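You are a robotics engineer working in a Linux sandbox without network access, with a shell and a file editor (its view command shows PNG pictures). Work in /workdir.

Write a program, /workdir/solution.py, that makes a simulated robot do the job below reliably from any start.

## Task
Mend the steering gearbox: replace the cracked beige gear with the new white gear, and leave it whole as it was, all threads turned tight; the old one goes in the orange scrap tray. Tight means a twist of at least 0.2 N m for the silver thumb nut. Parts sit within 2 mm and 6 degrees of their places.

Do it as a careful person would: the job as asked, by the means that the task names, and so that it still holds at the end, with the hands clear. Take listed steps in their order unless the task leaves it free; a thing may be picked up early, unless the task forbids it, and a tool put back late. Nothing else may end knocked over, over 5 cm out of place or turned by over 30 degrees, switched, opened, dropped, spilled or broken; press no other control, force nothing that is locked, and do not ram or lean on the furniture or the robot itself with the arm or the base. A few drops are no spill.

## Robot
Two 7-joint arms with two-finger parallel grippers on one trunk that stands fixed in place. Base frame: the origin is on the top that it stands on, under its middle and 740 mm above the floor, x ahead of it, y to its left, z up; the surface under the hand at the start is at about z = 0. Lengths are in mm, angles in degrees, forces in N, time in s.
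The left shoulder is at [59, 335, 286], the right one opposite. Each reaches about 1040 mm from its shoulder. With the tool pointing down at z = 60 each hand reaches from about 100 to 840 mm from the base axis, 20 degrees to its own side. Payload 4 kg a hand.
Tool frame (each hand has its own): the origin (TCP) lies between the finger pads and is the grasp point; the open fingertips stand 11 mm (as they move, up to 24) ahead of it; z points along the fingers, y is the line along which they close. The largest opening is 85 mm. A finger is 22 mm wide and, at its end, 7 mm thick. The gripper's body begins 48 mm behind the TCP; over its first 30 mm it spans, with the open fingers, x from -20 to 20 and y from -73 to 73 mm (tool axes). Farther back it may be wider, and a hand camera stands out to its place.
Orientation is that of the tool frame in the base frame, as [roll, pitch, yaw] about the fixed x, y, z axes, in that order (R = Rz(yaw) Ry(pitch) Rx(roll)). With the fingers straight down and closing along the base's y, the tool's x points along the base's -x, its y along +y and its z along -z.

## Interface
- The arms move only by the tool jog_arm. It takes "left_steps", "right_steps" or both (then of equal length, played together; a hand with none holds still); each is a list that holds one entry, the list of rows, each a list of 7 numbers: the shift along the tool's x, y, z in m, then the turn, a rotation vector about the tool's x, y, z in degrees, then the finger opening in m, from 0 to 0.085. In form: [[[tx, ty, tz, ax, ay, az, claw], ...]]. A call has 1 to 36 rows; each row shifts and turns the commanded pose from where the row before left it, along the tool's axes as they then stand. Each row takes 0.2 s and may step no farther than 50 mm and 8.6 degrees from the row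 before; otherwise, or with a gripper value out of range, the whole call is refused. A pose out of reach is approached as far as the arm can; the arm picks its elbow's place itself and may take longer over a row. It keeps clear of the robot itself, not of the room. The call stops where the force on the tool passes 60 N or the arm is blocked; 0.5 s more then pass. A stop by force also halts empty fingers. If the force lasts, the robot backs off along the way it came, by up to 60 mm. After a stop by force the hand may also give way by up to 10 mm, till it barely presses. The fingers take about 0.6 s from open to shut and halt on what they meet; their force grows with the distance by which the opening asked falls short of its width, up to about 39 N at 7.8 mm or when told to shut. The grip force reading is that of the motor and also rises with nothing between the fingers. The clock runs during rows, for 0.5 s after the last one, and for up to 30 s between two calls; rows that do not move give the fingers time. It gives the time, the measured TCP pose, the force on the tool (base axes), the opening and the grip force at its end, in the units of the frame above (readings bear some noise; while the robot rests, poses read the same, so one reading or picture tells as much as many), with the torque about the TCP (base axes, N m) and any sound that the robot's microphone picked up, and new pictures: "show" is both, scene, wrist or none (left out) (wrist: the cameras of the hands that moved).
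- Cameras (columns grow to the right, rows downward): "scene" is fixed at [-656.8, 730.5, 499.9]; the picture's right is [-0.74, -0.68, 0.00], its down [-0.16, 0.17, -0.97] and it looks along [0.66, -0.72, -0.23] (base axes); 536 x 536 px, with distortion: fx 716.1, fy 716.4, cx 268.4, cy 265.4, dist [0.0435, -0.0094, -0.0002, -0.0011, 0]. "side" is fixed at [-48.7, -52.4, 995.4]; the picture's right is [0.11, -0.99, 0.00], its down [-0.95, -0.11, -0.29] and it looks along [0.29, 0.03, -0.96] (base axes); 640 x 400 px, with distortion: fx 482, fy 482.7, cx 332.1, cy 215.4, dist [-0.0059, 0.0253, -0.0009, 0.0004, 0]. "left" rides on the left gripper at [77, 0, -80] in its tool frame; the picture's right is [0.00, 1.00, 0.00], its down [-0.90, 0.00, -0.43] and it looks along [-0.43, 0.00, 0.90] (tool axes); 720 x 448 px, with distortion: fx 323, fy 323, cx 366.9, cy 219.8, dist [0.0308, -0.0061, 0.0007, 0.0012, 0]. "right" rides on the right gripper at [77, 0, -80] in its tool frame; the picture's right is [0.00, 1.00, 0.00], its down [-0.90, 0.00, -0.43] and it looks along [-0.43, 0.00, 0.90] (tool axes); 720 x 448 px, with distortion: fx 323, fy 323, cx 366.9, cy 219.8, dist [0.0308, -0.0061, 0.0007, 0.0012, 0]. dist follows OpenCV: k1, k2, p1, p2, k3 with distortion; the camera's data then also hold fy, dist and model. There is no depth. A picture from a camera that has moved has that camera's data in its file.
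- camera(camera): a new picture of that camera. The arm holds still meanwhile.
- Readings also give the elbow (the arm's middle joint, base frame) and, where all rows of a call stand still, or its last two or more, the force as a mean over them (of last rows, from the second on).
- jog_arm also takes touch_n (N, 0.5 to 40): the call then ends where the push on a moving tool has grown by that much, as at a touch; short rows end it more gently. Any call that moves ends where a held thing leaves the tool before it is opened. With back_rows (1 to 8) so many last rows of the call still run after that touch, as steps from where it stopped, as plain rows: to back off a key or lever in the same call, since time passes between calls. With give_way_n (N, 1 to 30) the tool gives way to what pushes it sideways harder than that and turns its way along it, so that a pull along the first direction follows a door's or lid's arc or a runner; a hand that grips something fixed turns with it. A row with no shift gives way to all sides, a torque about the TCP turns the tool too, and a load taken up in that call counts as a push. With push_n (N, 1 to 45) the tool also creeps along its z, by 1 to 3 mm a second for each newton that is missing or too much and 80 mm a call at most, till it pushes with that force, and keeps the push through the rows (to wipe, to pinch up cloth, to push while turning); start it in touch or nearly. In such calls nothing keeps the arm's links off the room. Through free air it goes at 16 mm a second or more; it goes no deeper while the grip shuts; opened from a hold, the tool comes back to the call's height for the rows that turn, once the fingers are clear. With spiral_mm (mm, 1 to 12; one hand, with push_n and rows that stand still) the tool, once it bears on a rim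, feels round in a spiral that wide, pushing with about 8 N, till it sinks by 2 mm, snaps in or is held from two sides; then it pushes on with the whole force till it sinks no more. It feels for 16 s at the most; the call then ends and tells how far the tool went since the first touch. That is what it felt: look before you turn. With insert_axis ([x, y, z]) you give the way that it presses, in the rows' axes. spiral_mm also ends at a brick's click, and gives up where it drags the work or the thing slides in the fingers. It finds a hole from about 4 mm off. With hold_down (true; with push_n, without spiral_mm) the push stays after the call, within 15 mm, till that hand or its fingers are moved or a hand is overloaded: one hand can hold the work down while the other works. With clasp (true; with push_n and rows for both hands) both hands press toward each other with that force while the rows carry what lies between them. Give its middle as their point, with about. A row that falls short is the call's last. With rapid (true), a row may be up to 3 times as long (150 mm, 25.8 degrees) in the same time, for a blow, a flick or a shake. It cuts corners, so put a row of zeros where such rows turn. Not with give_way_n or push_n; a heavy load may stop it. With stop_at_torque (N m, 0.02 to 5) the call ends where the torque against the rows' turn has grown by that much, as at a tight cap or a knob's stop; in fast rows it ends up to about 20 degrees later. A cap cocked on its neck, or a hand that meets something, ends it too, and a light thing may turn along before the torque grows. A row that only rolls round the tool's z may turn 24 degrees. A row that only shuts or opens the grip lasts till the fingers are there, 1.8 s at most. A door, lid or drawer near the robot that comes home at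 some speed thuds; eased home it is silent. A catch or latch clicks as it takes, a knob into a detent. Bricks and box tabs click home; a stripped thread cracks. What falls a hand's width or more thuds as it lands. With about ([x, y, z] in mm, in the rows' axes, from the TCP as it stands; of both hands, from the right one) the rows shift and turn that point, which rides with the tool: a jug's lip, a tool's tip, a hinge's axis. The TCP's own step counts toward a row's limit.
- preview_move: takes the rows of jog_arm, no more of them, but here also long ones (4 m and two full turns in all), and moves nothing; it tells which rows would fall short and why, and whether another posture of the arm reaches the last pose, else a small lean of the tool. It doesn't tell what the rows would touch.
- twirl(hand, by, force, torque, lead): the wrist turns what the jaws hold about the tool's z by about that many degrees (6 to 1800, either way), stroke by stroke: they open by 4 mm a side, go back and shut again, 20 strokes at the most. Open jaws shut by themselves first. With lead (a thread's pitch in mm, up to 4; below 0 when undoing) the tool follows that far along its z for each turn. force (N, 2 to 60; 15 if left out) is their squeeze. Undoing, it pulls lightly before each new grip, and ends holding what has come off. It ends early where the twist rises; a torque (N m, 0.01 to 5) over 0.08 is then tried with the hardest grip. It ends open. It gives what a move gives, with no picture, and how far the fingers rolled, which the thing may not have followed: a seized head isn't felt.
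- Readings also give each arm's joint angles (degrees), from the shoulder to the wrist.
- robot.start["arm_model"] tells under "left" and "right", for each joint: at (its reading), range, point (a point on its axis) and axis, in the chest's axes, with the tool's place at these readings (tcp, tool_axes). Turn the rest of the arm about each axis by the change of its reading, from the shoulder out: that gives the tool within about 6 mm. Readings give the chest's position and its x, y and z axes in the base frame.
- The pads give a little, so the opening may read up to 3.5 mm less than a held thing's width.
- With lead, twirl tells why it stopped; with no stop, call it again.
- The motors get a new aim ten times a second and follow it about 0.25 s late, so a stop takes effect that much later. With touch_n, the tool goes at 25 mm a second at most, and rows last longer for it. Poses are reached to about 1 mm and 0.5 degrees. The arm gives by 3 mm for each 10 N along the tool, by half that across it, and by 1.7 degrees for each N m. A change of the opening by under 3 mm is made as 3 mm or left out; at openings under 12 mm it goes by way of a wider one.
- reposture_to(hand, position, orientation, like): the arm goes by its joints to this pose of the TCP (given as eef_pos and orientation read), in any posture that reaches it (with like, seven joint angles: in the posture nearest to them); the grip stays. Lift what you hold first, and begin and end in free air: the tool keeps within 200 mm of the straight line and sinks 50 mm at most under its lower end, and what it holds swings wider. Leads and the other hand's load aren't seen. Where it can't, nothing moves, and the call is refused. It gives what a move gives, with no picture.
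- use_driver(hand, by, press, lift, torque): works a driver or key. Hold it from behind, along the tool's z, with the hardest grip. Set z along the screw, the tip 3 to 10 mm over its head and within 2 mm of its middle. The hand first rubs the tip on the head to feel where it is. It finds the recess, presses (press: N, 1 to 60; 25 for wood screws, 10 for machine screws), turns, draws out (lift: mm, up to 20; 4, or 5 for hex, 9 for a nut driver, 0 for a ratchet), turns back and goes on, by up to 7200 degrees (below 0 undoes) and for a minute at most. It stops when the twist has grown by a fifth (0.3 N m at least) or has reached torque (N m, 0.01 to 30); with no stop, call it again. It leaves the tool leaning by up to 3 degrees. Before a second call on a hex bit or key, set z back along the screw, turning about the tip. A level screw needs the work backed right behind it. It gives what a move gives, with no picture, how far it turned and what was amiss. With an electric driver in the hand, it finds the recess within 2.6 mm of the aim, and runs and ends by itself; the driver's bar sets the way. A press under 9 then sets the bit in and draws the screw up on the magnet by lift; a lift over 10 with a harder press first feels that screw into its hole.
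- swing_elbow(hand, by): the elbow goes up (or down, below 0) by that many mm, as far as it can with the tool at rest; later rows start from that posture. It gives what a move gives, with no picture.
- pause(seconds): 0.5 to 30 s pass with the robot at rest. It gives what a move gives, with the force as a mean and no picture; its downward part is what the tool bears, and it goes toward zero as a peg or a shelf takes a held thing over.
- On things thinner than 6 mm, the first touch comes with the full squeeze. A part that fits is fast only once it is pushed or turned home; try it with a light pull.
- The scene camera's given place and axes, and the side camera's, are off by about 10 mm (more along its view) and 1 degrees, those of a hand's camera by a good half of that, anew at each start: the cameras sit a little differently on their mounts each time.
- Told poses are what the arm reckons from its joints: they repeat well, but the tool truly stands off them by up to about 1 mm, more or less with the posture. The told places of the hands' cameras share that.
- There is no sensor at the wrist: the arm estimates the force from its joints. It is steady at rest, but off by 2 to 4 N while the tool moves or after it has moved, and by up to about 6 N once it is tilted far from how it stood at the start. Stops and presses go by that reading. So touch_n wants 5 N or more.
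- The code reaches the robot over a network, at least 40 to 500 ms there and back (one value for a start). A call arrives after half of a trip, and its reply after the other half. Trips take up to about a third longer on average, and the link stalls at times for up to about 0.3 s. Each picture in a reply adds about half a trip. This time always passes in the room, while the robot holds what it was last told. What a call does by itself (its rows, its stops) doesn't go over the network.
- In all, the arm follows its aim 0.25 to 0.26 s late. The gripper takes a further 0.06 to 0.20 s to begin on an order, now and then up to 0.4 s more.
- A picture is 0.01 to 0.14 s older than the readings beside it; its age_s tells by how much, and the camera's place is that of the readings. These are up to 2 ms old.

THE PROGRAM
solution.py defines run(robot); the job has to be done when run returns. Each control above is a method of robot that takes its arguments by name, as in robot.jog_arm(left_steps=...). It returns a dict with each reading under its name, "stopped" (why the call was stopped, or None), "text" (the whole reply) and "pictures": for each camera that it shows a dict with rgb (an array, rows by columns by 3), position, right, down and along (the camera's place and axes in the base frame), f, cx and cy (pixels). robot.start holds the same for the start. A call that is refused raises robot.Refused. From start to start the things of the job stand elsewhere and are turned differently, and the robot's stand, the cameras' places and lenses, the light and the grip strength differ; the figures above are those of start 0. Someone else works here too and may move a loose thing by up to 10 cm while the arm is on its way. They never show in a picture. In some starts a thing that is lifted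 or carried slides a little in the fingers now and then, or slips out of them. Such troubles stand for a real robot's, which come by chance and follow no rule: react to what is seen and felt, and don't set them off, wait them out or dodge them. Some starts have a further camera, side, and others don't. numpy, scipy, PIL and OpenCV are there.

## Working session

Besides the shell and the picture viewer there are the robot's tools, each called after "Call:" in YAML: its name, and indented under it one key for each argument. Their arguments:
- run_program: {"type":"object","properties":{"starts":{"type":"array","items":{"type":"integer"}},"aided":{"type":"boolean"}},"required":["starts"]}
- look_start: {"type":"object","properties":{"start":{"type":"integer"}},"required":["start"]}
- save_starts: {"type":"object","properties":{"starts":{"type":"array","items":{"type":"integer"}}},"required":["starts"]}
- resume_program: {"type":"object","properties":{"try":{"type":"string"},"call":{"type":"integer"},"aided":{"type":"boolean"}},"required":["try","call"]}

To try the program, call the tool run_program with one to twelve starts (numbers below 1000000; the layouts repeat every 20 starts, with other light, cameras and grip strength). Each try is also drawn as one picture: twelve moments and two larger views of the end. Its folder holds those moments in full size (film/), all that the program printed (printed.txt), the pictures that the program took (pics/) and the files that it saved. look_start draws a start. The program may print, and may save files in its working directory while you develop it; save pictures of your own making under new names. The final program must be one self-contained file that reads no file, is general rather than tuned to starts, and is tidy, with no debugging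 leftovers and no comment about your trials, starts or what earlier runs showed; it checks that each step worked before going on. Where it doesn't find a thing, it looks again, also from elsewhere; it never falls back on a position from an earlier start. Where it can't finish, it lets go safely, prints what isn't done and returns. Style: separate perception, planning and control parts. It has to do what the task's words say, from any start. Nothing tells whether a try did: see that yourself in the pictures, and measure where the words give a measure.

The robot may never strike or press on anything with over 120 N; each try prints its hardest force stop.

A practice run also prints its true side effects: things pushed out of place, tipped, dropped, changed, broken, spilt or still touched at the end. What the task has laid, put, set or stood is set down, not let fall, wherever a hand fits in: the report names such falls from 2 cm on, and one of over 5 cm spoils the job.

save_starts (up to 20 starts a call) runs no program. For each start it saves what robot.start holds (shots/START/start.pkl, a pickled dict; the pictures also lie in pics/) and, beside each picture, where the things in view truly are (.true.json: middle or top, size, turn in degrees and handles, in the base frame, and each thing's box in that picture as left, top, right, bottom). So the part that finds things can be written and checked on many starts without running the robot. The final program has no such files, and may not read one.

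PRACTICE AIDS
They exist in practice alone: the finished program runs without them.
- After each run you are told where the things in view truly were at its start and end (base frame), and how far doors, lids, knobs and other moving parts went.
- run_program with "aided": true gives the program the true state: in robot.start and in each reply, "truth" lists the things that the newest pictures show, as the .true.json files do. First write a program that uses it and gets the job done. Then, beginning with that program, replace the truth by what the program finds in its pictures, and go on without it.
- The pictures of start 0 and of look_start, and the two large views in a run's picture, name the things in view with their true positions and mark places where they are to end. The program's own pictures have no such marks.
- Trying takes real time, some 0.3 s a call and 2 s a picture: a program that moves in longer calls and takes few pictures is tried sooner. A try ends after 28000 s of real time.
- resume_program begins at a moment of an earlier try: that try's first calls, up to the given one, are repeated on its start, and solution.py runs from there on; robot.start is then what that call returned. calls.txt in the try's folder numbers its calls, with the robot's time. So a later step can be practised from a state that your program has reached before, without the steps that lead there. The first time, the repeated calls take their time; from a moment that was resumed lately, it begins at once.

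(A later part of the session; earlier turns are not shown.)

```bash
cd /workdir; sed -n 420,900p solution.py
```

```text
    cell = 1.5 if kind.is_round else 2.5
    rim, cells = int((kind.radius + 14) / cell), int(reach / cell)
    face = np.array([*near[:2], kind.outline_height])
    ground = view.mask("mat") + (kind is not TRAY) * view.mask(TRAY.colour)
    own, mat = (view.level(mask, face, cells + rim, cell) for mask in (view.mask(kind.colour), ground))
    yaws = np.zeros(1) if kind.is_round else np.arange(0, 360, 4.0)
    scores = []
    for yaw in yaws:
        gap = kind.distance(turned(level_offsets(rim, cell)[..., :2], -yaw))
        inside, around = (m / m.sum() for m in (gap < -2, (gap > 3) & (gap < 12)))
        scores.append(correlate(own, inside - around) * np.minimum(1, 0.3 + correlate(mat, around)))
    best_yaw, scores = np.argmax(scores, axis=0), np.max(scores, axis=0)
    tops = np.argwhere((scores > 0.25) & (scores == ndimage.maximum_filter(scores, 15)))
    spots = [(scores[i, j], Place(np.append(face[:2] + (np.array([i, j]) - cells) * cell, 0),
                                  yaws[best_yaw[i, j]])) for i, j in tops]
    return sorted(spots, key=lambda spot: -spot[0])[:6]


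def measure_part(view, kind, guess, reach):
    """A part's exact place near a guess, from the circles on its top, as (score, place)."""
    if kind.is_round:
        top, score = find_circle(view, guess.point(MIDDLE, kind.height), kind.marks[0][1], reach)
        return score, Place(top - (0, 0, kind.height), guess.yaw)
    cell, swing, turns = 0.3, 40, np.arange(-6, 6.1, 0.15)
    cells = int(reach / cell)
    scores = []
    for uv, radii in kind.marks:
        mark = guess.point(uv, kind.height)
        if view.shows(mark, 15):
            shifts = turned(uv, guess.yaw + turns) - turned(uv, guess.yaw)
            windows = np.lib.stride_tricks.sliding_window_view(
                circle_scores(view, mark, radii, cells + swing, cell), (2 * cells + 1,) * 2)
            scores.append(windows[tuple(swing + np.rint(shifts / cell).astype(int).T)])
    if len(scores) < 2:
        return 0.0, guess
    scores = np.sum(scores, axis=0) / max(3, len(scores))
    turn = scores.max(axis=(1, 2)).argmax()
    foot, score = peak(scores[turn], guess.foot, cell)
    return score, Place(foot, guess.yaw + turns[turn])


def measure_tray(view, guess):
    """The tray's exact place near a guess, which may be a quarter turn off: where it covers the
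    most of its colour and the least of the mat, with its walls as the camera sees them."""
    corners = grid((-0.5, 0.5), (-0.5, 0.5), (0, 1)) * (*TRAY_SIZE, TRAY.height)
    worth = view.mask(TRAY.colour) - view.mask("mat")

    def moved(change):
        return Place(guess.foot + (*change[:2], 0), guess.yaw + change[2])

    def misfit(change):
        place = moved(change)
        pixels = np.rint(16 * view.project(place.foot + corners @ place.axes.T)).astype(np.int32)
        return -(worth * cv2.fillConvexPoly(np.zeros_like(worth), cv2.convexHull(pixels), 1, shift=4)).sum()

    simplex = np.vstack([np.zeros(3), 8 * np.eye(3)])
    fits = [optimize.fmin(misfit, start, xtol=0.3, ftol=5, disp=False, initial_simplex=simplex + start)
            for start in ((0, 0, 0), (0, 0, 90))]
    return moved(min(fits, key=misfit))


def ring_colours(view, foot, radius, height, angles):
    spokes = turned(np.outer(radius + np.linspace(-0.8, 0.8, 5), (1, 0))[:, None], angles)
    return view.sample(view.rgb, foot + np.insert(spokes, 2, height, axis=-1)).mean(0)


def teeth_phase(view, foot, ring):
    """The bearing of one tooth in a ring, and how plainly the ring shows, up to 1."""
    number, radius, height = ring
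    angles = np.arange(0, 360, 0.75)
    tint = np.median(ring_colours(view, foot, 19, 8, angles), axis=0)
    if ring is WHEEL:
        tint -= 0.8 * np.median(ring_colours(view, foot, 31, 8, angles), axis=0)
    shade = ring_colours(view, foot, radius, height, angles) @ tint
    shade -= ndimage.uniform_filter1d(shade, round(len(angles) / number), mode="wrap")
    wave = np.mean(shade * np.exp(1j * np.radians(number * angles)))
    return np.degrees(np.angle(wave)) / number, np.sqrt(2) * abs(wave) / (shade.std() + 1e-6)


def gear_yaw(view, kind, place):
    """A gear's yaw by its teeth, and how plainly its wheel shows."""
    tooth, plainness = teeth_phase(view, place.foot, WHEEL)
    gaps = tooth + (np.arange(WHEEL_TEETH) + 0.5) * 360 / WHEEL_TEETH
    misfit = 0.002 * np.abs(wrap(gaps - place.yaw))
    if PINION in kind.teeth:
        misfit += np.abs(wrap(gaps - teeth_phase(view, place.foot, PINION)[0], 360 / PINION_TEETH))
    return wrap(gaps[misfit.argmin()]), plainness


def check_seat(view, kind, seat):
    """The place of a part that shows on its seat, with a gear's yaw as it is seen; or None."""
    if kind.teeth:
        yaw, plainness = gear_yaw(view, kind, seat)
        return Place(seat.foot, yaw) if plainness > 0.35 else None
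    score, seen = measure_part(view, kind, seat, 4)
    return seat if score > 0.2 and np.linalg.norm(seen.foot - seat.foot) < 2 else None


def recognise(view, kind, near, reach, others=()):
    """The place of a thing that stands plainly on the mat near a point, away from the
    places of others like it, or None."""
    found = []
    for likeness, place in spot_part(view, kind, near, reach):
        if any(np.hypot(*(place.foot - other.foot)[:2]) < 12 for other in others):
            continue
        if kind is TRAY:
            place = measure_tray(view, place)
            sure = likeness > 0.7 and all(view.shows(place.point(end, kind.height), 30)
                                          for stroke in kind.outline for end in stroke[:2])
        else:
            score, place = measure_part(view, kind, place, 5)
            sure = score > 0.45
        if sure and kind.teeth:
            place.yaw, plainness = gear_yaw(view, kind, place)
            sure = plainness > 0.35
        if sure:
            found.append(place)
    return min(found, key=lambda place: np.hypot(*(place.foot - near)[:2]), default=None)


def lies_in_tray(view, kind, place):
    """Tells whether the tray's colour, and no mat, shows all round a part."""
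    spokes = turned((kind.radius + 5, 0), np.arange(0, 360, 5))
    ring = np.array([[place.point(uv, TRAY_FLOOR) for uv in spokes]])
    tray, mat = (view.sample(view.mask(colour), ring).mean() for colour in (TRAY.colour, "mat"))
    return tray > 0.4 and mat < 0.1


def likely_spots(views, kind):
    """Points on the mat where pictures show something like a thing, the likeliest first."""
    spots = [spot for view in views
             for spot in spot_part(view, kind, view.camera()[0], min(550, 1.3 * view.camera()[0][2]))]
    points = np.array([place.foot for _, place in spots]).reshape(-1, 3)
    weights = np.array([score for score, _ in spots]) ** 3
    together = np.linalg.norm(points[:, None] - points, axis=-1) < 25 + kind.radius / 2
    votes, chosen = together @ weights, []
    for i in np.argsort(-votes - weights):
        if not together[i, chosen].any():
            chosen.append(i)
    return list(points[chosen])


def heights_over_mat(views):
    """A map of how high things may stand: up to where some line of sight reaches the mat."""
    cells = grid(MAP_X, MAP_Y, [0])
    heights = np.zeros(len(cells))
    standing = np.arange(len(cells))
    mats = [cv2.erode(view.mask("mat"), np.ones((3, 3))) for view in views]
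    for z in np.arange(0, MAP_TOP, MAP_CELL):
        for view, mat in zip(views, mats):
            if len(standing):
                standing = standing[view.sample(mat, cells[standing][None] + (0, 0, z))[0] < 0.5]
        heights[standing] = z + MAP_CELL
    return heights.reshape(len(MAP_X), len(MAP_Y))


# ======================================================================================
# Perception of a part that has fallen and lies at any angle
# ======================================================================================

SEARCH_RADIUS, SEARCH_TOP = 240.0, 200.0
COARSE, MEDIUM, FINE = 2.5, 1.3, 0.6    # blurs, in pixels


class Edges:
    """The edges in a picture, by colour more than by brightness, less those of the
    gearbox's base and deck."""

    def __init__(self, view, gearbox, smoothing, thinning):
        self.view = view
        image = 100 * np.log(cv2.GaussianBlur(view.rgb, (0, 0), smoothing) + 25)
        grey = image.mean(-1, keepdims=True)
        self.image = 2.5 * (image - grey) + 0.6 * grey
        dx, dy = (cv2.Sobel(self.image, cv2.CV_32F, *order) / 8 for order in ((1, 0), (0, 1)))
        edges = ((dx + 1j * dy) ** 2).sum(-1)
        strength = np.sqrt(np.abs(edges)) + 1e-3
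        known = np.zeros(edges.shape, np.uint8)
        for half, *heights in FRAME[1:]:
            for height in heights:
                corners = np.array([gearbox.point(FRAME_MIDDLE + np.multiply(half, signs), height)
                                    for signs in ((1, 1), (1, -1), (-1, -1), (-1, 1))])
                sides = view.project(np.linspace(corners, np.roll(corners, 1, 0), 8, axis=1))
                cv2.polylines(known, list(np.rint(sides).astype(np.int32)), False, 1, 3)
        edges *= (1 - known) / (strength * (strength + 2))
        edges *= (strength / cv2.dilate(strength, np.ones((3, 3)))) ** thinning
        self.strength = np.abs(edges).astype(np.float32)
        field = np.dstack([edges.real, edges.imag]).astype(np.float32)
        self.fields = {blur: cv2.GaussianBlur(field, (0, 0), blur) - cv2.GaussianBlur(field, (0, 0), 7)
                       for blur in (COARSE, MEDIUM, FINE)}

    def support(self, points, tangents, blur):
        """For a table of points on lines: how much better edges follow the lines there than
        round about, and how long a piece of them looks."""
        pixels = self.view.project(points)
        x, y = np.moveaxis(self.view.project(points + tangents) - pixels, -1, 0)
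        field = cv2.remap(self.fields[blur], pixels.astype(np.float32), None, cv2.INTER_LINEAR)
        length = np.hypot(x, y) + 1e-6
        return (field[..., 0] * (y * y - x * x) - field[..., 1] * 2 * x * y) / length ** 2, length

    def segments(self, near):
        """Rays to the two ends of each long, straight edge near a point."""
        brightness = self.image.mean(-1)
        layers = 1.5 * brightness - 300, 128 + 2 * (self.image[..., 1] - brightness)
        found = (cv2.createLineSegmentDetector().detect(np.clip(layer, 0, 255).astype(np.uint8))[0]
                 for layer in layers)
        size, middle = self.view.pixel_size(near), self.view.project(near)
        rays = [[self.view.point_at(end, 0) - self.view.camera()[0] for end in ends]
                for lines in found if lines is not None for ends in lines.reshape(-1, 2, 2)
                if np.hypot(*(ends[0] - ends[1])) * size > 25
                and np.hypot(*(ends - middle).T).max() * size < 1.2 * SEARCH_RADIUS]
        return np.reshape(rays, (-1, 2, 3))


def lines_in_space(edges, near, longest):
    """The ends of lines that two pictures may show in common."""
    def cuts(rays, eye, other_rays, other_eye):
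        normals = np.cross(other_rays[:, 0], other_rays[:, 1])
        shares = normals @ (other_eye - eye) / (rays @ normals.T + 1e-9)
        return eye + rays[:, None] * np.swapaxes(shares, 1, 2)[..., None]

    lines = []
    for one, other in itertools.combinations([(e.segments(near), e.view.camera()[0]) for e in edges], 2):
        ends = cuts(*one, *other).reshape(-1, 2, 3)
        other_ends = np.swapaxes(cuts(*other, *one), 0, 1).reshape(-1, 2, 3)
        along = ends[:, 1] - ends[:, 0]
        length = np.linalg.norm(along, axis=-1)
        shares = np.einsum("nek,nk->ne", other_ends - ends[:, :1], along) / length[:, None] ** 2
        overlap = np.ptp(np.clip(shares, 0, 1), axis=1) * length
        inside = ((ends[..., 2] > -5) & (ends[..., 2] < SEARCH_TOP)
                  & (np.linalg.norm((ends - near)[..., :2], axis=-1) < SEARCH_RADIUS))
        lines.append(ends[(overlap > 20) & (length < longest) & inside.all(1)])
    return np.vstack(lines)


def plate_rim(kind, step):
    """Points (u, v) on a plate's outline and holes, the ways out of it there, and which
    of them are on the outline."""
    points, ways = [], []
    for a, b, radius in kind.outline:
        along = np.subtract(b, a)
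        spine = np.linspace(a, b, 1 + int(np.hypot(*along) / step))[1:-1]
        fan = np.linspace(-90, 90, 1 + int(np.pi * radius / step))
        for middles, angles in ((spine, 90), (spine, -90), (b, fan), (a, fan + 180)):
            middles, out = np.broadcast_arrays(middles, turned((1, 0), bearing(along) + angles))
            outer = kind.distance(middles + radius * out) > -0.1
            points += list((middles + radius * out)[outer])
            ways += list(out[outer])
    on_outline = len(points)
    for middle, (radius,) in kind.marks:
        out = turned((1, 0), np.linspace(0, 360, 1 + int(2 * np.pi * radius / step), endpoint=False))
        points += list(middle + radius * out)
        ways += list(-out)
    return np.array(points), np.array(ways), np.arange(len(points)) < on_outline


class Search:
    """Fits a part to pictures from several sides, outside of the known solids; distance tells
    how far points are from those. A fit is (score, foot, axes)."""
    levers = ()     # how far the part's edges move, roughly, for a radian about each axis
    points = ()     # in its own frame, that tell its places apart
    plain = 1.0     # the score from which a fit is believed

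    def __init__(self, views, kind, near, gearbox, distance):
        self.kind, self.near = kind, near
        self.edges = [Edges(view, gearbox, 2.2 if kind.teeth else 0.8, 2 * kind.is_round) for view in views]
        self.random = np.random.default_rng(0)
        self.cell, self.corner = 4.0, np.append(near[:2] - SEARCH_RADIUS, 0)
        spans = [corner + np.arange(0, size, self.cell) for corner, size in
                 zip(self.corner, (2 * SEARCH_RADIUS, 2 * SEARCH_RADIUS, SEARCH_TOP))]
        self.field = distance(grid(*spans)).reshape([len(span) for span in spans])

    def room(self, points):
        cells = np.moveaxis((points - self.corner) / self.cell, -1, 0)
        return ndimage.map_coordinates(self.field, cells, order=1, mode="nearest")

    def best_of(self, fits, count):
        """The places of the best fits, less those that repeat a better one."""
        kept = []
        for _, foot, axes in sorted(fits, key=lambda fit: -fit[0]):
            points = foot + self.points @ axes.T
            if all(np.linalg.norm(points[:, None] - other, axis=-1).min(1).max() > 6 for other, _, _ in kept):
                kept.append((points, foot, axes))
            if len(kept) == count:
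                break
        return [(foot, axes) for _, foot, axes in kept]

    def refined(self, foot, axes, blur):
        middle = np.array([0, 0, self.kind.height / 2])
        for spread in np.geomspace(1.6, 0.5, 6) * blur:
            steps = self.random.normal(0, spread, (120, 6)) * (self.random.random((120, 6)) < 0.5)
            steps[0] = 0
            tried = axes @ Rotation.from_rotvec(steps[:, 3:] / self.levers).as_matrix()
            feet = foot + (middle + steps[:, :3]) @ axes.T - tried @ middle
            scores = self.scores(feet, tried, blur)
            foot, axes = feet[scores.argmax()], tried[scores.argmax()]
        return scores.max(), foot, axes

    def best_fit(self):
        fits = [self.refined(*place, COARSE) for place in self.best_of(self.guesses(), 40)]
        fits += [fit for place in self.best_of(fits, 12) for fit in self.variants(*place, MEDIUM)]
        for count, blur in ((12, MEDIUM), (4, FINE)):
            fits = [self.refined(*place, blur) for place in self.best_of(fits, count)]
        return max(fits, key=lambda fit: fit[0], default=(0.0, None, None))


class PlateSearch(Search):
    """Finds the bridge by its outline and holes, beginning with its long, straight sides."""
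    levers = (30, 70, 70)
    points = np.insert(STUDS, 2, BRIDGE.height / 2, axis=1)
    plain = 0.14

    def scores(self, feet, axes, blur):
        """How well places fit. Edges on the known solids count for nothing, and so does a
        place in those solids or under the mat; a picture that sees it edge on counts little."""
        uv, ways, on_outline = plate_rim(self.kind, 4 + 2 * blur)
        telling = np.where(on_outline & (np.abs(ways[:, 1]) > 0.999), 0.5, 1)
        flat, up = np.swapaxes(axes[..., :2], 1, 2), axes[:, None, :, 2]
        middles = feet[:, None] + uv @ flat + up * self.kind.height / 2
        room = self.room(middles)
        sunk = np.maximum(0, 1 - blur - np.minimum(room, middles[..., 2]).min(-1))
        scores = -0.04 * sunk
        some = sunk < 5
        middles, ways, up, counts = middles[some], ways @ flat[some], up[some], np.clip(room[some] / 5, 0, 1)
        total, weight = 0.0, 1.5
        for edges in self.edges if some.any() else ():
            sight = edges.view.camera()[0] - middles
            facing = (sight * up).sum(-1) / np.linalg.norm(sight, axis=-1)
            wall_shows = on_outline & ((sight * ways).sum(-1) > 0)
            side = np.where((facing > 0) != wall_shows, 0.5, -0.5) * self.kind.height
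            support, length = edges.support(middles + up * side[..., None], np.cross(up, ways), blur)
            share = np.minimum(1, 2.5 * np.abs(facing.mean(-1)))
            total, weight = total + share * np.average(support * counts, -1, length * telling), weight + share
        scores[some] += total / weight
        return scores

    def lines(self, longest):
        """The plainest straight edges in space that are not those of the known solids."""
        lines = lines_in_space(self.edges, self.near, longest)
        lines = lines[np.median(self.room(np.linspace(lines[:, 0], lines[:, 1], 5)), axis=0) > 2.5][:30000]
        if not len(lines):
            return lines
        along = lines[:, 1] - lines[:, 0]
        length = np.linalg.norm(along, axis=-1)
        along /= length[:, None]
        points = np.linspace(lines[:, 0], lines[:, 1], 12, axis=1)
        support = sum(edges.support(points, along[:, None], MEDIUM)[0].mean(-1) for edges in self.edges)
        chosen = []
        for i in np.argsort(-support * np.minimum(length, 100) ** 0.5):
            apart = np.cross(lines[i] - lines[chosen, :1], along[chosen, None])
            if (np.linalg.norm(apart, axis=-1).max(-1) > 3).all():
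                chosen.append(i)
            if len(chosen) == 60:
                break
        return lines[chosen]

    def guesses(self):
        """Places that have a side of the plate's stem along a line, as (score, foot, axes)."""
        start, end, radius = self.kind.outline[0]
        for a, b in self.lines(end[0] - start[0] + 10):
            length = np.linalg.norm(b - a)
            slack = max(0, end[0] - start[0] - length) / 2
            sign, roll, shift, height = grid((1, -1), np.arange(0, 360, 20), np.arange(-slack, slack + 8, 8),
                                             (0, self.kind.height)).T
            u, level = np.outer(sign, b - a) / length, np.cross(b - a, (0.01, 0.02, 1))
            v = Rotation.from_rotvec(u * roll[:, None], degrees=True).apply(level / np.linalg.norm(level))
            axes = np.stack([u, v, np.cross(u, v)], -1)
            feet = (a + b) / 2 - shift[:, None] * u - radius * v - height[:, None] * axes[..., 2]
            scores = self.scores(feet, axes, COARSE)
            yield from ((scores[i], feet[i], axes[i]) for i in np.argsort(-scores)[:2])

    def variants(self, foot, axes, blur):
        """The best places with the stem on the same line, for each way round."""
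        shift, roll = grid(np.arange(-60, 61, 3), np.arange(-24, 25, 8)).T
        middle = foot + axes[:, 2] * self.kind.height / 2
        for signs in ((1, 1, 1), (-1, -1, 1)):
            tried = axes * signs @ Rotation.from_euler("x", roll[:, None], degrees=True).as_matrix()
            feet = middle + shift[:, None] * axes[:, 0] - tried[..., 2] * self.kind.height / 2
            scores = self.scores(feet, tried, blur)
            yield scores.max(), feet[scores.argmax()], tried[scores.argmax()]


class DiscSearch(Search):
    """Finds a gear or a nut by its colour, its rims and its dark bore."""
    points = np.array([(0, 0, 0), (0, 0, -20)])
    plain = 0.32

    def __init__(self, views, kind, *more):
        super().__init__(views, kind, *more)
        self.levers = (kind.radius, kind.radius, np.inf)
        self.masks = [cv2.GaussianBlur(view.mask(kind.colour), (0, 0), 1.5) for view in views]
        self.shades = [cv2.GaussianBlur(np.log(view.rgb.mean(-1) + 25), (0, 0), 0.7) for view in views]
        toothed = {height: radius for _, radius, height in kind.teeth}
        rings = [(toothed.get(top, radius), height, face * (not number or height in (0, kind.height)), number)
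                 for number, (radius, bottom, top) in enumerate(kind.discs)
                 for height, face in ((bottom, -1), (top, 1))]
        self.rims = np.array([(*ring, angle) for ring in rings
                              for angle in np.linspace(0, 360, 6 + int(ring[0] * 0.8), endpoint=False)])

    def bore_contrast(self, view, shade, feet, axes):
        """How much darker than its edge the mouth of the bore is that is turned to the camera."""
        sight = view.camera()[0] - feet
        facing = (sight * axes[..., 2]).sum(-1) / np.linalg.norm(sight, axis=-1)
        mouth = feet + axes[..., 2] * np.where(facing > 0, self.kind.height, 0)[:, None]
        spots = np.vstack([turned((radius, 0), np.arange(0, 360, 45)) for radius in (BORE + 2, BORE - 2)])
        shades = view.sample(shade, mouth[:, None] + spots @ np.swapaxes(axes[..., :2], 1, 2))
        edge, inside = np.split(shades, 2, 1)
        contrast = np.sort(edge)[:, 2] - inside.mean(-1)
        return np.clip(contrast / 0.4, 0, 1) * np.minimum(1, 2 * np.abs(facing))

    def scores(self, feet, axes, blur):
        """How well places fit. A point of a rim counts where its face or its wall is turned
        to the camera, unless the widest disc hides it. The part must rest on something."""
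        radius, height, face, disc, angle = self.rims.T
        out, turns = np.insert(turned((1, 0), angle), 2, 0, axis=1), np.swapaxes(axes, 1, 2)
        own = radius[:, None] * out + np.outer(height, (0, 0, 1))
        points, body = feet[:, None] + own @ turns, feet[:, None] + own * (0.7, 0.7, 1) @ turns
        room = self.room(points)
        gap = np.minimum(np.minimum(room, self.room(body)), points[..., 2]).min(-1)
        widest, bottom, top = self.kind.discs[0]
        total = 0.0
        for edges, mask, shade in zip(self.edges, self.masks, self.shades):
            sight = (edges.view.camera()[0] - feet)[:, None] @ axes - own
            shows = (sight[..., 2] * face > 0) | ((sight * out).sum(-1) > 0)
            share = ((bottom + top) / 2 - height) / sight[..., 2]
            beside = np.linalg.norm((own + share[..., None] * sight)[..., :2], axis=-1) > widest
            support, length = edges.support(points, np.cross(out, (0, 0, 1)) @ turns, blur)
            weights = length * shows * ((disc == 0) | (share < 0) | beside) + 1e-6
            support += 0.1 * edges.view.sample(mask, body)
            support += 0.15 * self.bore_contrast(edges.view, shade, feet, axes)[:, None]
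            total += np.average(support * np.clip(room / 4, 0, 1), -1, weights)
        return total / len(self.edges) - 0.04 * np.maximum(0, -blur - gap) - 0.01 * np.clip(gap - blur, 0, 5)

    def middles(self):
        """Points where the pictures agree on a patch of the part's size, edgy and of its colour."""
        size = self.kind.radius
        cells = self.corner + self.cell * np.argwhere(self.field > 3)
        cells = cells[(cells[:, 2] > 5) & ((cells[:, 2] < size + 30) | (self.room(cells) < size + 2))]
        likeness = np.zeros(self.field.shape)
        for edges, mask in zip(self.edges, self.masks):
            sigma = 0.6 * size / edges.view.pixel_size(self.near)
            image = edges.strength + 0.5 * mask - 0.7 * edges.view.mask("mat")
            patches = (cv2.GaussianBlur(image, (0, 0), sigma)
                       - 0.7 * cv2.GaussianBlur(image, (0, 0), 2 * sigma))
            rows = np.resize(cells, (1 + len(cells) // 1000, 1000, 3))
            likeness[tuple(np.rint((cells - self.corner) / self.cell).astype(int).T)] += np.sqrt(
                np.maximum(0, edges.view.sample(patches, rows).ravel()[:len(cells)]))
        highest = ndimage.maximum_filter(likeness, 1 + 2 * int(size / 12))
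        tops = np.argwhere((likeness > 0) & (likeness == highest))
        return self.corner + self.cell * tops[np.argsort(-likeness[tuple(tops.T)])[:60]]

    def guesses(self):
        count = 150
        tilts = np.column_stack([np.degrees(np.arccos(np.linspace(1, -1, count))), 137.5 * np.arange(count)])
        axes = Rotation.from_euler("yz", tilts, degrees=True).as_matrix()
        level = (np.mean(self.kind.discs[0][1:]) + self.kind.height / 2) / 2
        spread = (0.15 * self.kind.radius, 0.15 * self.kind.radius, 6)
        for rank, middle in enumerate(self.middles(), 1):
            for _ in range(3 + 20 // rank):
                feet = self.random.normal(middle, spread, (count, 3)) - level * axes[..., 2]
                scores = self.scores(feet, axes, COARSE)
                yield from ((scores[i], feet[i], axes[i]) for i in np.argsort(-scores)[:3])

    def variants(self, foot, axes, blur):
        """The best places with the widest disc on about the same axis, for each way up."""
        level = np.mean(self.kind.discs[0][1:])
        shift, *tilts = grid(np.arange(-12, 13, 2), (-12, 0, 12), (-12, 0, 12)).T
        for signs in ((1, 1, 1), (1, -1, -1)):
            tried = axes * signs @ Rotation.from_euler("xy", np.transpose(tilts), degrees=True).as_matrix()
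            feet = foot + np.outer(level + shift, axes[:, 2]) - level * tried[..., 2]
            scores = self.scores(feet, tried, blur)
            yield scores.max(), feet[scores.argmax()], tried[scores.argmax()]


def locate(views, kind, near, gearbox, distance):
    """The likeliest place of a part near a point, however it lies, as (certainty, place);
    from a certainty of 1 on it is plainly seen. The faces of a plate are not told apart."""
    search = (DiscSearch if kind.is_round else PlateSearch)(views, kind, near, gearbox, distance)
    score, foot, axes = search.best_fit()
    if foot is None:
        return 0.0, None
    if not kind.is_round and axes[2, 2] < 0:
```

```bash
cd /workdir; cat src/p4_job.py
```

```text
# ======================================================================================
# The job
# ======================================================================================

TIGHT = 0.25         # N m
TRIES = 10
MISHAPS = (Trouble, ValueError, cv2.error)  # the last two where a picture allows no fit


class Mechanic:
    """Does the job step by step. One hand works at a time, while the other rests."""

    def __init__(self, robot):
        self.link, self.planner = Link(robot), Planner()
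        self.arms = {hand: Arm(self.link, hand) for hand in HANDS}
        self.cameras = {hand: HandCamera(self.link, self.arms[hand]) for hand in HANDS}
        self.rests = {hand: ready_pose(hand) for hand in HANDS}
        self.gearbox = {}       # as each hand that can work on it reckons its place
        self.overviews = []
        self.hand = None        # the hand at work
        self.held, self.hold = None, None
        self.nuts = [Part(f"{rank} nut", NUT, stud, 100, True)
                     for rank, stud in zip(("first", "second", "third"), STUDS)]
        self.bridge = Part("bridge", BRIDGE, MIDDLE, 92, True)
        self.red = Part("red gear", OUTPUT_GEAR, OUTPUT_SHAFT, 76, True)
        self.blue = Part("blue gear", double_gear("blue"), MIDDLE_SHAFT, 66, True)
        self.old = Part("cracked gear", double_gear("beige"), INPUT_SHAFT, 56, True)
        self.new = Part("new gear", double_gear("white"), INPUT_SHAFT, 56)
        self.tray = Part("tray", TRAY)
        self.things = [*self.nuts, self.bridge, self.red, self.blue, self.old, self.new, self.tray]

    @property
    def arm(self):
        return self.arms[self.hand]

    def steps(self):
        """The whole job, as (words, method, arguments)."""
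        yield "take the starting posture", self.take_posture, ()
        yield "find the gearbox", self.survey, ()
        for thing in (self.new, self.tray):
            yield f"find the {thing.name}", self.find, (thing,)
        yield "lay the new gear within reach", self.lay_ready, (self.new,)
        for part in (*self.nuts, self.bridge, self.red, self.blue):
            yield f"take off the {part.name}", self.remove, (part,)
        yield "put the cracked gear in the tray", self.scrap, ()
        for gear, driver in ((self.new, None), (self.blue, self.new), (self.red, self.blue)):
            yield f"fit the {gear.name}", self.fit_gear, (gear, driver)
        yield "fit the bridge", self.fit_bridge, ()
        for nut in reversed(self.nuts):
            yield f"screw the {nut.name} tight", self.fit_nut, (nut,)
        yield "move the hands clear", self.withdraw, ()

    def persist(self, words, step, arguments):
        """Does a step, starting it anew after trouble; tells whether it is done."""
        for _ in range(TRIES):
            try:
                step(*arguments)
                return True
            except MISHAPS as trouble:
                print(f"Trying to {words}: {trouble}")
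                self.recover()
        return False

    def recover(self):
        """Draws the hand back, empty; what it still holds is set down."""
        for _ in range(3 if self.hand else 0):
            arm = self.arm
            try:
                if self.held and arm.width < 4:
                    self.lose(self.held, self.hold.place_at(arm.pose).foot)
                if not self.held and not arm.opening:
                    arm.grip(max(arm.width + 12, 20))
                if arm.position[2] < 160:
                    arm.draw_back(50)
                if self.held:
                    self.park()
                return
            except MISHAPS as trouble:
                print(f"Backing off: {trouble}")

    def withdraw(self):
        """Moves the hands clear; what no free mat was found for is stood on what is below it."""
        if self.held:
            self.arm.lower(at_height(self.arm.pose, 0))
            self.let_go()
            self.arm.draw_back(HOVER)
        self.rest()

    # ---- moving about ----

    def take_posture(self):
        for hand, arm in self.arms.items():
            arm.unwind(ready_pose(hand))
            arm.move(ready_pose(hand))
            self.planner.solids[hand] = arm.solids()

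    def balls(self, hand):
        return self.hold.balls if self.held and hand == self.hand else hand_balls(self.arms[hand].opening)

    def has_way(self, hand, pose, balls):
        return bool(self.planner.route(hand, self.arms[hand].pose, pose, balls))

    def travel(self, hand, pose, opening=None):
        if self.hand != hand:
            self.rest()
        self.hand = hand
        if opening and opening != self.arm.opening:
            self.arm.grip(opening)
        with self.planner.attempt(self.arm.pose):
            self.arm.unwind(pose)
        legs = self.planner.route(hand, self.arm.pose, pose, self.balls(hand))
        if not legs:
            raise Trouble(f"the {hand} hand has no free way to {pose[:3].round()}")
        for leg in legs:
            if np.abs(np.subtract(leg[-1], leg[0])).max() > 0.5:
                self.arm.follow(leg)

    def rest(self):
        if self.hand:
            self.travel(self.hand, self.rests[self.hand])
            self.planner.solids[self.hand] = self.arm.solids()
            self.hand = None

    def switch_cost(self, hand):
        return 0 if hand == self.hand else 12

    # ---- looking ----

    def look(self):
        return self.cameras[self.hand].look()

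    def look_at(self, target, z, turn=0.0):
        """A picture of a point by the hand that gets there best, or None. It looks past what
        it holds."""
        options = []
        sights = [(self.hand, 24), (self.hand, -24)] if self.held else [(hand, 0) for hand in self.gearbox]
        for hand, askance in sights:
            heading = self.arms[hand].pose[3] if hand == self.hand else bearing(target - SHOULDER[hand])
            found = self.planner.viewpoint(hand, target, z, self.balls(hand), heading + turn,
                                           0.3 if turn else 0.05, askance)
            if found and self.has_way(hand, found[1], self.balls(hand)):
                options.append((found[0] + self.switch_cost(hand), hand, found[1]))
        if not options:
            return None
        self.travel(*min(options, key=lambda option: option[0])[1:])
        return self.look()

    def views_round(self, hand, target, z, lean=0.0):
        """Pictures of a point from all round, by one hand."""
        views = []
        for turn, rise, askance in ((-110, 0, 14), (-55, 45, -14), (0, 0, 14), (55, 45, 14), (110, 0, -14)):
            found = self.planner.viewpoint(hand, target, z + rise, self.balls(hand),
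                                           bearing(target - SHOULDER[hand]) + turn, 0.3, askance, lean)
            if found and self.has_way(hand, found[1], self.balls(hand)):
                self.travel(hand, found[1])
                views.append(self.look())
        return views

    def look_round(self):
        views = []
        for hand in HANDS:
            for pose in lookouts(hand):
                self.travel(hand, pose, WIDE_OPEN)
                views.append(self.look())
        self.overviews += views
        return views

    def map_unknown(self):
        known = [solid for name, solids in self.planner.solids.items()
                 for solid in solids if name not in ("unknown", *HANDS)]
        self.planner.solids["unknown"] = [Relief(heights_over_mat(self.overviews), known)]

    def survey(self):
        """Finds the gearbox, and calibrates each hand's camera on it."""
        score, rough = max(map(match_gearbox, self.look_round()), key=lambda found: found[0])
        if score < 0.5:
            raise Trouble("no gearbox is in sight")
        rough.foot[2] = 0
        self.planner.solids.update(gearbox=[Assembly(rough, self.things)],
                                   rail=rail_solids(rough.foot[0] + BENCH_DEPTH))
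        self.map_unknown()
        self.rests = {hand: rest_pose(hand, rough.foot) for hand in HANDS}
        for hand in HANDS:
            self.travel(hand, self.rests[hand])
        for hand in sorted(HANDS, key=lambda hand: -np.linalg.norm(rough.foot - SHOULDER[hand])):
            views = self.views_round(hand, rough.point(MIDDLE, NUT_TOP), 215)
            place = calibrate(views, rough) if views else None
            if place:
                self.gearbox[hand] = rough = place
                self.planner.solids["gearbox"] = [Assembly(place, self.things)]
                self.overviews += views
        if not self.gearbox:
            raise Trouble("the pictures do not settle where the gearbox stands")
        for pose in back_lookouts(rough):
            hand = max(self.gearbox, key=lambda h: min(reach_margin(h, pose), 30) - self.switch_cost(h))
            if self.has_way(hand, pose, self.balls(hand)):
                self.travel(hand, pose)
                self.overviews.append(self.look())
        self.map_unknown()

    def put(self, thing, place):
        """Notes where a thing stands outside the gearbox, or that it stands nowhere."""
        thing.place, thing.lost = place, False
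        if not place:
            self.planner.solids.pop(thing.name, None)
        elif thing is self.tray:
            self.planner.solids[thing.name] = tray_solids(place)
        else:
            self.planner.solids[thing.name] = [Shape(thing.kind, place)]

    def lose(self, part, point):
        """Notes that a part must be looked for, from below this point on."""
        self.put(part, Place(point * (1, 1, 0)))
        part.lost, part.seated, self.held = True, False, None

    def sight(self, view, thing, near):
        """Tells whether a picture shows the thing near a point, and notes its place if so."""
        others = [o.place for o in self.things if o is not thing and o.kind is thing.kind and o.place]
        place = view and recognise(view, thing.kind, near, 130, others)
        if place:
            self.put(thing, place)
        return bool(place)

    def sight_standing(self, thing, near):
        """A picture, from one of a few sides, that shows a thing standing near a point; or None."""
        for z, turn in ((190, 0), (260, 100), (190, 160)):
            view = self.look_at(near, z + 2 * thing.kind.radius - 56, turn)
            if self.sight(view, thing, near):
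                self.map_unknown()
                return view
        return None

    def locate_near(self, part, point, z):
        """A part's place by pictures from all round a point, as (certainty, place). A nut is
        easily seen in other things, so their places are ruled out for it."""
        without = ("unknown", *HANDS, *(t.name for t in self.things if t is part or part.kind is not NUT))
        costs = {hand: np.linalg.norm(point - SHOULDER[hand]) + 25 * self.switch_cost(hand)
                 for hand in self.gearbox}
        for hand in sorted(costs, key=costs.get):
            views = self.views_round(hand, point, z, -14)
            if len(views) >= 3:
                return locate(views, part.kind, point, self.gearbox[hand],
                              lambda points: self.planner.distance(points, without))
        return 0.0, None

    def sight_lying(self, part, near):
        """Tells whether a part shows near a point, however it lies, and notes its place if so.
        What is faint or far off is looked at again from round about it."""
        certainty, place = self.locate_near(part, near + (0, 0, 40), 240)
        self.link.robot.note('lying', part.name, near.round(), round(certainty, 2), place and (place.point(MIDDLE, part.kind.height / 2).round(1), place.axes[:, 2].round(2)))
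        if certainty > 0.6 and (certainty < 1.2 or np.hypot(*(place.foot - near)[:2]) > 70):
            middle = place.point(MIDDLE, part.kind.height / 2)
            certainty, place = self.locate_near(part, middle, max(middle[2] + 110, 160 + part.kind.radius))
            self.link.robot.note('closer', round(certainty, 2), place and (place.point(MIDDLE, part.kind.height / 2).round(1), place.axes[:, 2].round(2)))
        if certainty < 1.1:
            return False
        if part.kind.apart(place, part.seat(self.gearbox[self.hand])) < 3.5:
            self.put(part, None)
            part.seated = True
            raise Trouble(f"the {part.name} has fallen onto its seat")
        self.put(part, place)
        return True

    def find(self, thing):
        """Looks for a thing where it was last, or where overviews show its like; then it looks
        round anew, and at last where it may have rolled to. A part that has left its place
        may lie at any angle."""
        def spots():
            yield from [last] if thing.place else likely_spots(self.overviews, thing.kind)[:3]
            if not self.held:
                yield from likely_spots(self.look_round(), thing.kind)[:5]
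            if thing.lost:
                yield from last + np.pad(turned((220, 0), np.arange(0, 360, 60)), ((0, 0), (0, 1)))

        last = thing.place and thing.place.foot * (1, 1, 0)
        sight = self.sight_lying if thing.place and thing is not self.tray else self.sight_standing
        if not any(sight(thing, spot) for spot in spots()):
            raise Trouble(f"the {thing.name} is not to be seen")

    # ---- picking up and setting down ----

    def close_on(self, width, tolerance=1.5):
        self.arm.grip(0)
        if abs(self.arm.width - width) > tolerance:
            raise Trouble(f"the fingers shut to {self.arm.width} mm, not {width}")

    def descend(self, grasp, depth, tolerance=2.5):
        """Brings the open fingers down round a part, feeling their way over that depth."""
        self.arm.settle(grasp.before(depth + 4))
        self.arm.lower(grasp.pose)
        if (grasp.pose[:3] - self.arm.position) @ tool_axes(grasp.pose)[:, 2] > tolerance:
            raise Trouble("the fingers met something on their way down")
        self.arm.settle(grasp.pose)

    def take_hold(self, grasp, kind):
        self.descend(grasp, kind.height + FINGERTIP - kind.grip_height)
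        self.close_on(grasp.width)

    def lift(self, part, place, grasp):
        """Lifts the gripped part from its place."""
        start = np.append(self.arm.pose[:4], grasp.pose[4:])
        self.held, self.hold = part, Hold.of(part.kind, place, start, grasp.opening)
        self.hold.foot[1] = 0
        self.put(part, None)
        self.arm.follow([start, backed_off(start, 40, grasp.slant)], 6)
        part.seated = False
        self.arm.move(grasp.before(hover_over(place.foot)))
        self.confirm_held()

    def confirm_held(self):
        if self.arm.width < self.held.kind.width / 2:
            raise Trouble(f"the {self.held.name} has left the fingers")

    def confirm_true_in_grip(self):
        """Looks whether the held part still hangs where it was gripped."""
        self.confirm_held()
        expected = self.hold.place_at(self.arm.pose)
        score, seen = measure_part(self.look(), self.held.kind, expected, 6)
< truncated lines 319-372 >
...        self.close_on(grasp.width, 3)
            pose = self.arm.pose
            out = backed_off(pose + 3 * UP, HOVER) if part.kind.is_round else pose + (STUD_TOP + 20) * UP
            if self.arm.move(out, 5, touch_n=18):
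                self.arm.lower(pose)
                raise Trouble(f"the {part.name} is caught on something")
        self.held, self.hold = part, replace(Hold.of(part.kind, part.place, pose, grasp.opening), sure=False)
        self.put(part, None)

    def fetch(self, part, hands):
        """Gets a part upright into one of the hands, by way of free mat if need be."""
        if not hands:
            raise Trouble(f"no hand reaches where the {part.name} is to go")
        for _ in range(TRIES):
            if not self.held:
                self.pick_up(part, hands)
            if self.hand in hands and self.hold.is_plain:
                return
            self.park(hands)
        raise Trouble(f"the {part.name} cannot be gripped upright")

    def lay_ready(self, part):
        """Moves a part to free mat, unless a hand that can fit it gets an upright grip on it."""
        hands = self.seat_hands(part)
        grasp = self.choose_grasp(part, hands)
        if not grasp or grasp.hand not in hands or grasp.pose[4]:
            self.pick_up(part, hands)
            self.park(hands)

    def let_go(self):
        """Opens the fingers; gives the place where the part is left."""
        place = self.hold.place_at(self.arm.pose)
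        self.arm.grip(self.hold.opening)
        self.held = None
        return place

    def set_down(self, pose, floor, slant):
        """Lowers the held part until it stands."""
        part, slack = self.held, 9 if self.hold.sure else 50
        self.travel(self.hand, backed_off(pose, HOVER, slant))
        self.arm.move(backed_off(pose, slack + 3, slant), 20)
        if not self.arm.lower(backed_off(pose, -slack, slant)):
            raise Trouble(f"nothing bears the {part.name}")
        if self.arm.position[2] > pose[2] + slack:
            raise Trouble(f"something is in the way of the {part.name}")
        place = self.let_go()
        self.put(part, Place(np.append(place.foot[:2], floor), place.yaw))
        part.lost = True
        self.arm.draw_back(HOVER, slant)

    def park(self, takers=()):
        """Stands the held part on free mat, as nearly upright as the hand can lean, where one
        of the takers can pick it up."""
        part, hold = self.held, self.hold
        taker = self.hand if self.hand in takers else next(iter(takers), None)
        for way in [hold] if hold.sure else map(hold.righted, (1, 0.7, 0.4, 0)):
            pose = self.planner.parking(self.hand, way, self.arm.pose, taker)
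            if pose is not None and self.has_way(self.hand, backed_off(pose, HOVER, way.slant), way.balls):
                self.hold = way
                break
        else:
            raise Trouble(f"there is no room for the {part.name}")
        self.link.robot.note('park', part.name, pose.round(1))
        with self.planner.attempt(pose):
            self.set_down(pose, 0, self.hold.slant)
        if not (hold.sure and self.sight(self.look(), part, part.place.foot)):
            self.find(part)

    # ---- taking the gearbox apart ----

    def remove(self, part):
        if part.seated:
            self.unscrew(part) if part.kind is NUT else self.lift_off(part)
        if part.lost:
            self.find(part)
        if not self.held and part.place.tumbled is not None:
            self.salvage(part)
        if self.held:
            self.park()

    def seat_grasps(self, part):
        """Grasps of a part on its seat, by the hands that are at ease there."""
        grasps = [self.planner.grasp(hand, part, part.seat(gearbox), [0], self.arms[hand].pose[3],
                                     ["gearbox"], gearbox.yaw) for hand, gearbox in self.gearbox.items()]
        grasps = sorted(filter(None, grasps), key=lambda grasp: grasp.cost)
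        if not grasps:
            raise Trouble(f"no hand can get at the seat of the {part.name}")
        return [grasp for grasp in grasps if grasp.cost < max(18, grasps[0].cost + 5)]

    def seat_hands(self, part):
        return [grasp.hand for grasp in self.seat_grasps(part)]

    def lift_off(self, part, preferred=HANDS):
        """Lifts a gear or the bridge off its seat. The bridge is gripped the same way round
        from then on, so that the hand can put it back."""
        grasp = min(self.seat_grasps(part),
                    key=lambda g: g.cost + self.switch_cost(g.hand) + 60 * (g.hand not in preferred))
        gearbox = self.gearbox[grasp.hand]
        self.travel(grasp.hand, grasp.before(LOW_HOVER), part.kind.opening)
        if part.kind.teeth:
            self.confirm_seated(part)
            if part.first_yaw is None:
                part.first_yaw = part.seat_yaw
            grasp = grasp.refitted(part.kind, part.seat(gearbox))
            self.travel(grasp.hand, grasp.before(LOW_HOVER), part.kind.opening)
        else:
            part.kind = replace(part.kind, grip_turns=(grasp.pose[3] - gearbox.yaw,))
        self.take_hold(grasp, part.kind)
        self.lift(part, part.seat(gearbox), grasp)

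    def scrap(self):
        """Takes the cracked gear out and stands it in the tray."""
        old, tray = self.old, self.tray
        anywhere = Place(np.zeros(3))
        hold = Hold.of(old.kind, anywhere, grip_poses(old.kind, anywhere, [0], 0)[0], old.kind.opening)
        ways = {hand: self.planner.into_tray(hand, hold, tray.place, 0) for hand in self.gearbox}
        leans = {hand: way[1][4] for hand, way in ways.items() if way}
        hands = [hand for hand in leans if not leans[hand]] or list(leans)
        if old.seated:
            self.lift_off(old, hands)
        self.fetch(old, hands)
        self.find(tray)
        way = self.planner.into_tray(self.hand, self.hold, tray.place, self.arm.pose[3])
        if not way:
            raise Trouble("the tray is out of reach")
        self.set_down(way[1], TRAY_FLOOR, -way[1][4])
        view = self.sight_standing(old, old.place.foot)
        if not (view and lies_in_tray(view, old.kind, old.place)):
            old.lost = True
            raise Trouble("the cracked gear is not in the tray")
        self.new.first_yaw = old.first_yaw

    # ---- nuts ----

    def over_nut(self, nut, heading):
        seat = nut.seat(self.gearbox[nut.hand])
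        return upright(seat.point(MIDDLE, NUT.grip_height - min(nut.rise, 0)), heading)

    def plan_strokes(self, nut):
        """Chooses the hand for a nut, the same as before if it can be, and gives the two
        headings that it turns between."""
        for room in (6, 1):
            sweeps = {hand: self.planner.sweep(hand, gearbox.point(nut.seat_uv, nut.seat_height), room)
                      for hand, gearbox in self.gearbox.items()}
            merits = {hand: np.ptp(sweep) - 4 * self.switch_cost(hand) + 360 * (hand == nut.hand)
                      for hand, sweep in sweeps.items() if sweep}
            if merits:
                nut.hand = max(merits, key=merits.get)
                return sweeps[nut.hand]
        raise Trouble(f"no hand can turn the {nut.name}")

    def regrip(self, nut, heading):
        """Lets go of the nut, turns back to the heading and grips it again."""
        arm = self.arm
        arm.play([arm.grip_row(NUT.opening), *arm.roll_rows(arm.pose[3] - heading)])
        arm.settle(self.over_nut(nut, heading), 1.0)
        self.close_on(NUT.width)

    def grip_nut(self, nut, heading):
        grasp = Grasp(nut.hand, self.over_nut(nut, heading), NUT.opening, NUT.width)
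        self.travel(nut.hand, grasp.before(LOW_HOVER), NUT.opening)
        self.take_hold(grasp, NUT)

    def turn_nut(self, nut, heading, step=24.0, **options):
        """Turns the gripped nut along its thread to the heading; tells why it stopped early."""
        start = self.arm.pose[3]
        stopped = self.arm.play(self.arm.roll_rows(start - heading, step, THREAD_PITCH), **options)
        nut.rise += (self.arm.pose[3] - start) / 360 * THREAD_PITCH
        return stopped

    def thread_holds(self):
        """Pulls lightly on the gripped nut, and tells whether it stays."""
        pose = self.arm.pose
        self.arm.move(backed_off(pose, 3.5), 1.2)
        self.link.robot.note('pull', round(self.arm.position[2] - pose[2], 1))
        return self.arm.position[2] - pose[2] < 1.6

    def unscrew(self, nut):
        """Turns a nut off its stud and lifts it."""
        first, last = self.plan_strokes(nut)
        self.grip_nut(nut, first)
        goal = (THREAD_TURNS + 0.15) * THREAD_PITCH
        while goal < (THREAD_TURNS + 4) * THREAD_PITCH:
            self.turn_nut(nut, min(last, first + 5 + max(0, goal - nut.rise) * 360 / THREAD_PITCH))
            if nut.rise >= goal:
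                grasp = Grasp(nut.hand, upright(self.arm.position, self.arm.pose[3]), NUT.opening, NUT.width)
                if not self.thread_holds():
                    nut.rise = THREAD_TURNS * THREAD_PITCH
                    return self.lift(nut, Place(self.arm.position - (0, 0, NUT.grip_height)), grasp)
                goal += THREAD_PITCH / 2
            self.regrip(nut, first)
        raise Trouble(f"the {nut.name} does not come off")

    def start_nut(self, nut, heading):
        """Sets a nut on the tip of its stud."""
        nut.rise = THREAD_TURNS * THREAD_PITCH
        self.fetch(nut, [nut.hand])
        pose = self.hold.poses_for(nut.seat(self.gearbox[nut.hand]).foot, heading)[0]
        self.slide_on(nut, pose, STUD_TOP, 2.5, (0, 0, 0))
        nut.seated, self.held = True, None

    def fit_nut(self, nut):
        """Screws a nut down until it is tight."""
        first, last = self.plan_strokes(nut)
        if nut.seated:
            self.grip_nut(nut, last)
        else:
            self.start_nut(nut, last)
        for _ in range(4):
            nut.rise = min(nut.rise, THREAD_TURNS * THREAD_PITCH)
            self.turn_nut(nut, first, push_n=5)
            caught = self.thread_holds()
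            self.regrip(nut, last)
            if caught:
                break
            nut.rise = THREAD_TURNS * THREAD_PITCH
        else:
            raise Trouble(f"the {nut.name} does not catch the thread")
        while nut.rise > -2 * THREAD_PITCH:
            stopped = self.turn_nut(nut, first, stop_at_torque=0.3)
            self.regrip(nut, last)
            if nut.rise < (THREAD_PITCH if stopped else 0):
                self.turn_nut(nut, last - 35, 3)
                self.arm.grip(NUT.opening)
                tight = self.arm.withstands(TIGHT)
                self.link.robot.note('tight', nut.rise, tight)
                if tight:
                    nut.rise = 0.0
                    self.arm.grip(NUT.opening)
                    self.arm.draw_back(LOW_HOVER)
                    self.confirm_seated(nut)
                    return
                self.regrip(nut, last)
        raise Trouble(f"the {nut.name} does not get tight")

    # ---- building the gearbox up ----

    def slide_on(self, part, pose, pin_top, tolerance, twists):
        """Lowers the held part over its pins to the pose. Where it stops short, it feels
        for the hole, or tries the next twist; a gear in mesh is not twisted, since that
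        would turn the whole train."""
        arm = self.arm
        foot = self.hold.place_at(pose).foot
        self.travel(self.hand, backed_off(pose, hover_over(foot)))
        self.confirm_true_in_grip()
        clear = pin_top - foot[2]
        arm.settle(backed_off(pose, clear + 5), 0.3)
        for twist, next_twist in zip(twists, (*twists[1:], 0)):
            arm.lower(backed_off(pose + twist * TWIST, -4))
            high = arm.position[2] - pose[2]
            self.link.robot.note('slide', part.name, twist, round(high, 1))
            if high > max(clear - 8, tolerance):
                arm.feel_for_hole(3)
                if arm.position[2] - pose[2] < high - 1.5:
                    pose[:2] = arm.position[:2]
                high = arm.position[2] - pose[2]
                self.link.robot.note('spiral', round(high, 1))
            if high < tolerance:
                return
            if part.kind.teeth and high < 7:
                break
            arm.move(backed_off(pose + twist * TWIST, high + 3), 3)
            arm.settle(backed_off(pose + next_twist * TWIST, high + 3), 0.3)
        raise Trouble(f"the {part.name} stops {high:.0f} mm short of its seat")

    def seat_pose(self, part):
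        self.fetch(part, self.seat_hands(part))
        pose = self.planner.onto_seat(self.hand, part, self.hold, self.gearbox[self.hand], self.arm.pose[3])
        if pose is None:
            raise Trouble(f"the {part.name} is gripped the wrong way round")
        return pose

    def fit_gear(self, gear, driver):
        """Slides a gear on its shaft, turned so that it meshes with the one that drives it."""
        if not gear.seated:
            drive = wrap(driver.seat_yaw - driver.first_yaw, 360 / PINION_TEETH) if driver else 0.0
            gear.seat_yaw = gear.first_yaw - drive * PINION_TEETH / WHEEL_TEETH
            third = 120 / WHEEL_TEETH
            self.slide_on(gear, self.seat_pose(gear), SHAFT_TOP, 2.0, (0, third, -third, 0, third, -third))
            gear.seated, gear.seat_yaw = True, self.let_go().yaw - self.gearbox[self.hand].yaw
            self.arm.draw_back(LOW_HOVER)
        self.confirm_seated(gear)

    def fit_bridge(self):
        bridge = self.bridge
        if not bridge.seated:
            self.slide_on(bridge, self.seat_pose(bridge), STUD_TOP, 1.5, (0, 0.6, -0.6, 1.2, -1.2))
            self.let_go()
            bridge.seated = True
            self.arm.draw_back(LOW_HOVER)
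        self.confirm_seated(bridge)

    def confirm_seated(self, part):
        """Looks at a part's seat, also from elsewhere, and notes how a gear is turned there.
        A part that is not seen there counts as lost."""
        top = part.seat(self.gearbox[self.hand]).point(MIDDLE, part.kind.height)
        for turn in (0, 90, 180):
            view = self.look_at(top, 200, turn) if turn else self.look()
            gearbox = self.gearbox[self.hand]
            place = view and check_seat(view, part.kind, part.seat(gearbox))
            self.link.robot.note('seated', part.name, place)
            if place:
                part.seat_yaw = place.yaw - gearbox.yaw
                return
        self.lose(part, top)
        raise Trouble(f"the {part.name} is not to be seen on its seat")


def run(robot):
    mechanic = Mechanic(robot)
    steps = list(mechanic.steps())
    for number, (words, step, arguments) in enumerate(steps):
        if not mechanic.persist(words, step, arguments):
            mechanic.persist(*steps[-1])
            print("Not done: " + "; ".join(words for words, _, _ in steps[number:-1]))
            return
    print("The gearbox is mended.")
```

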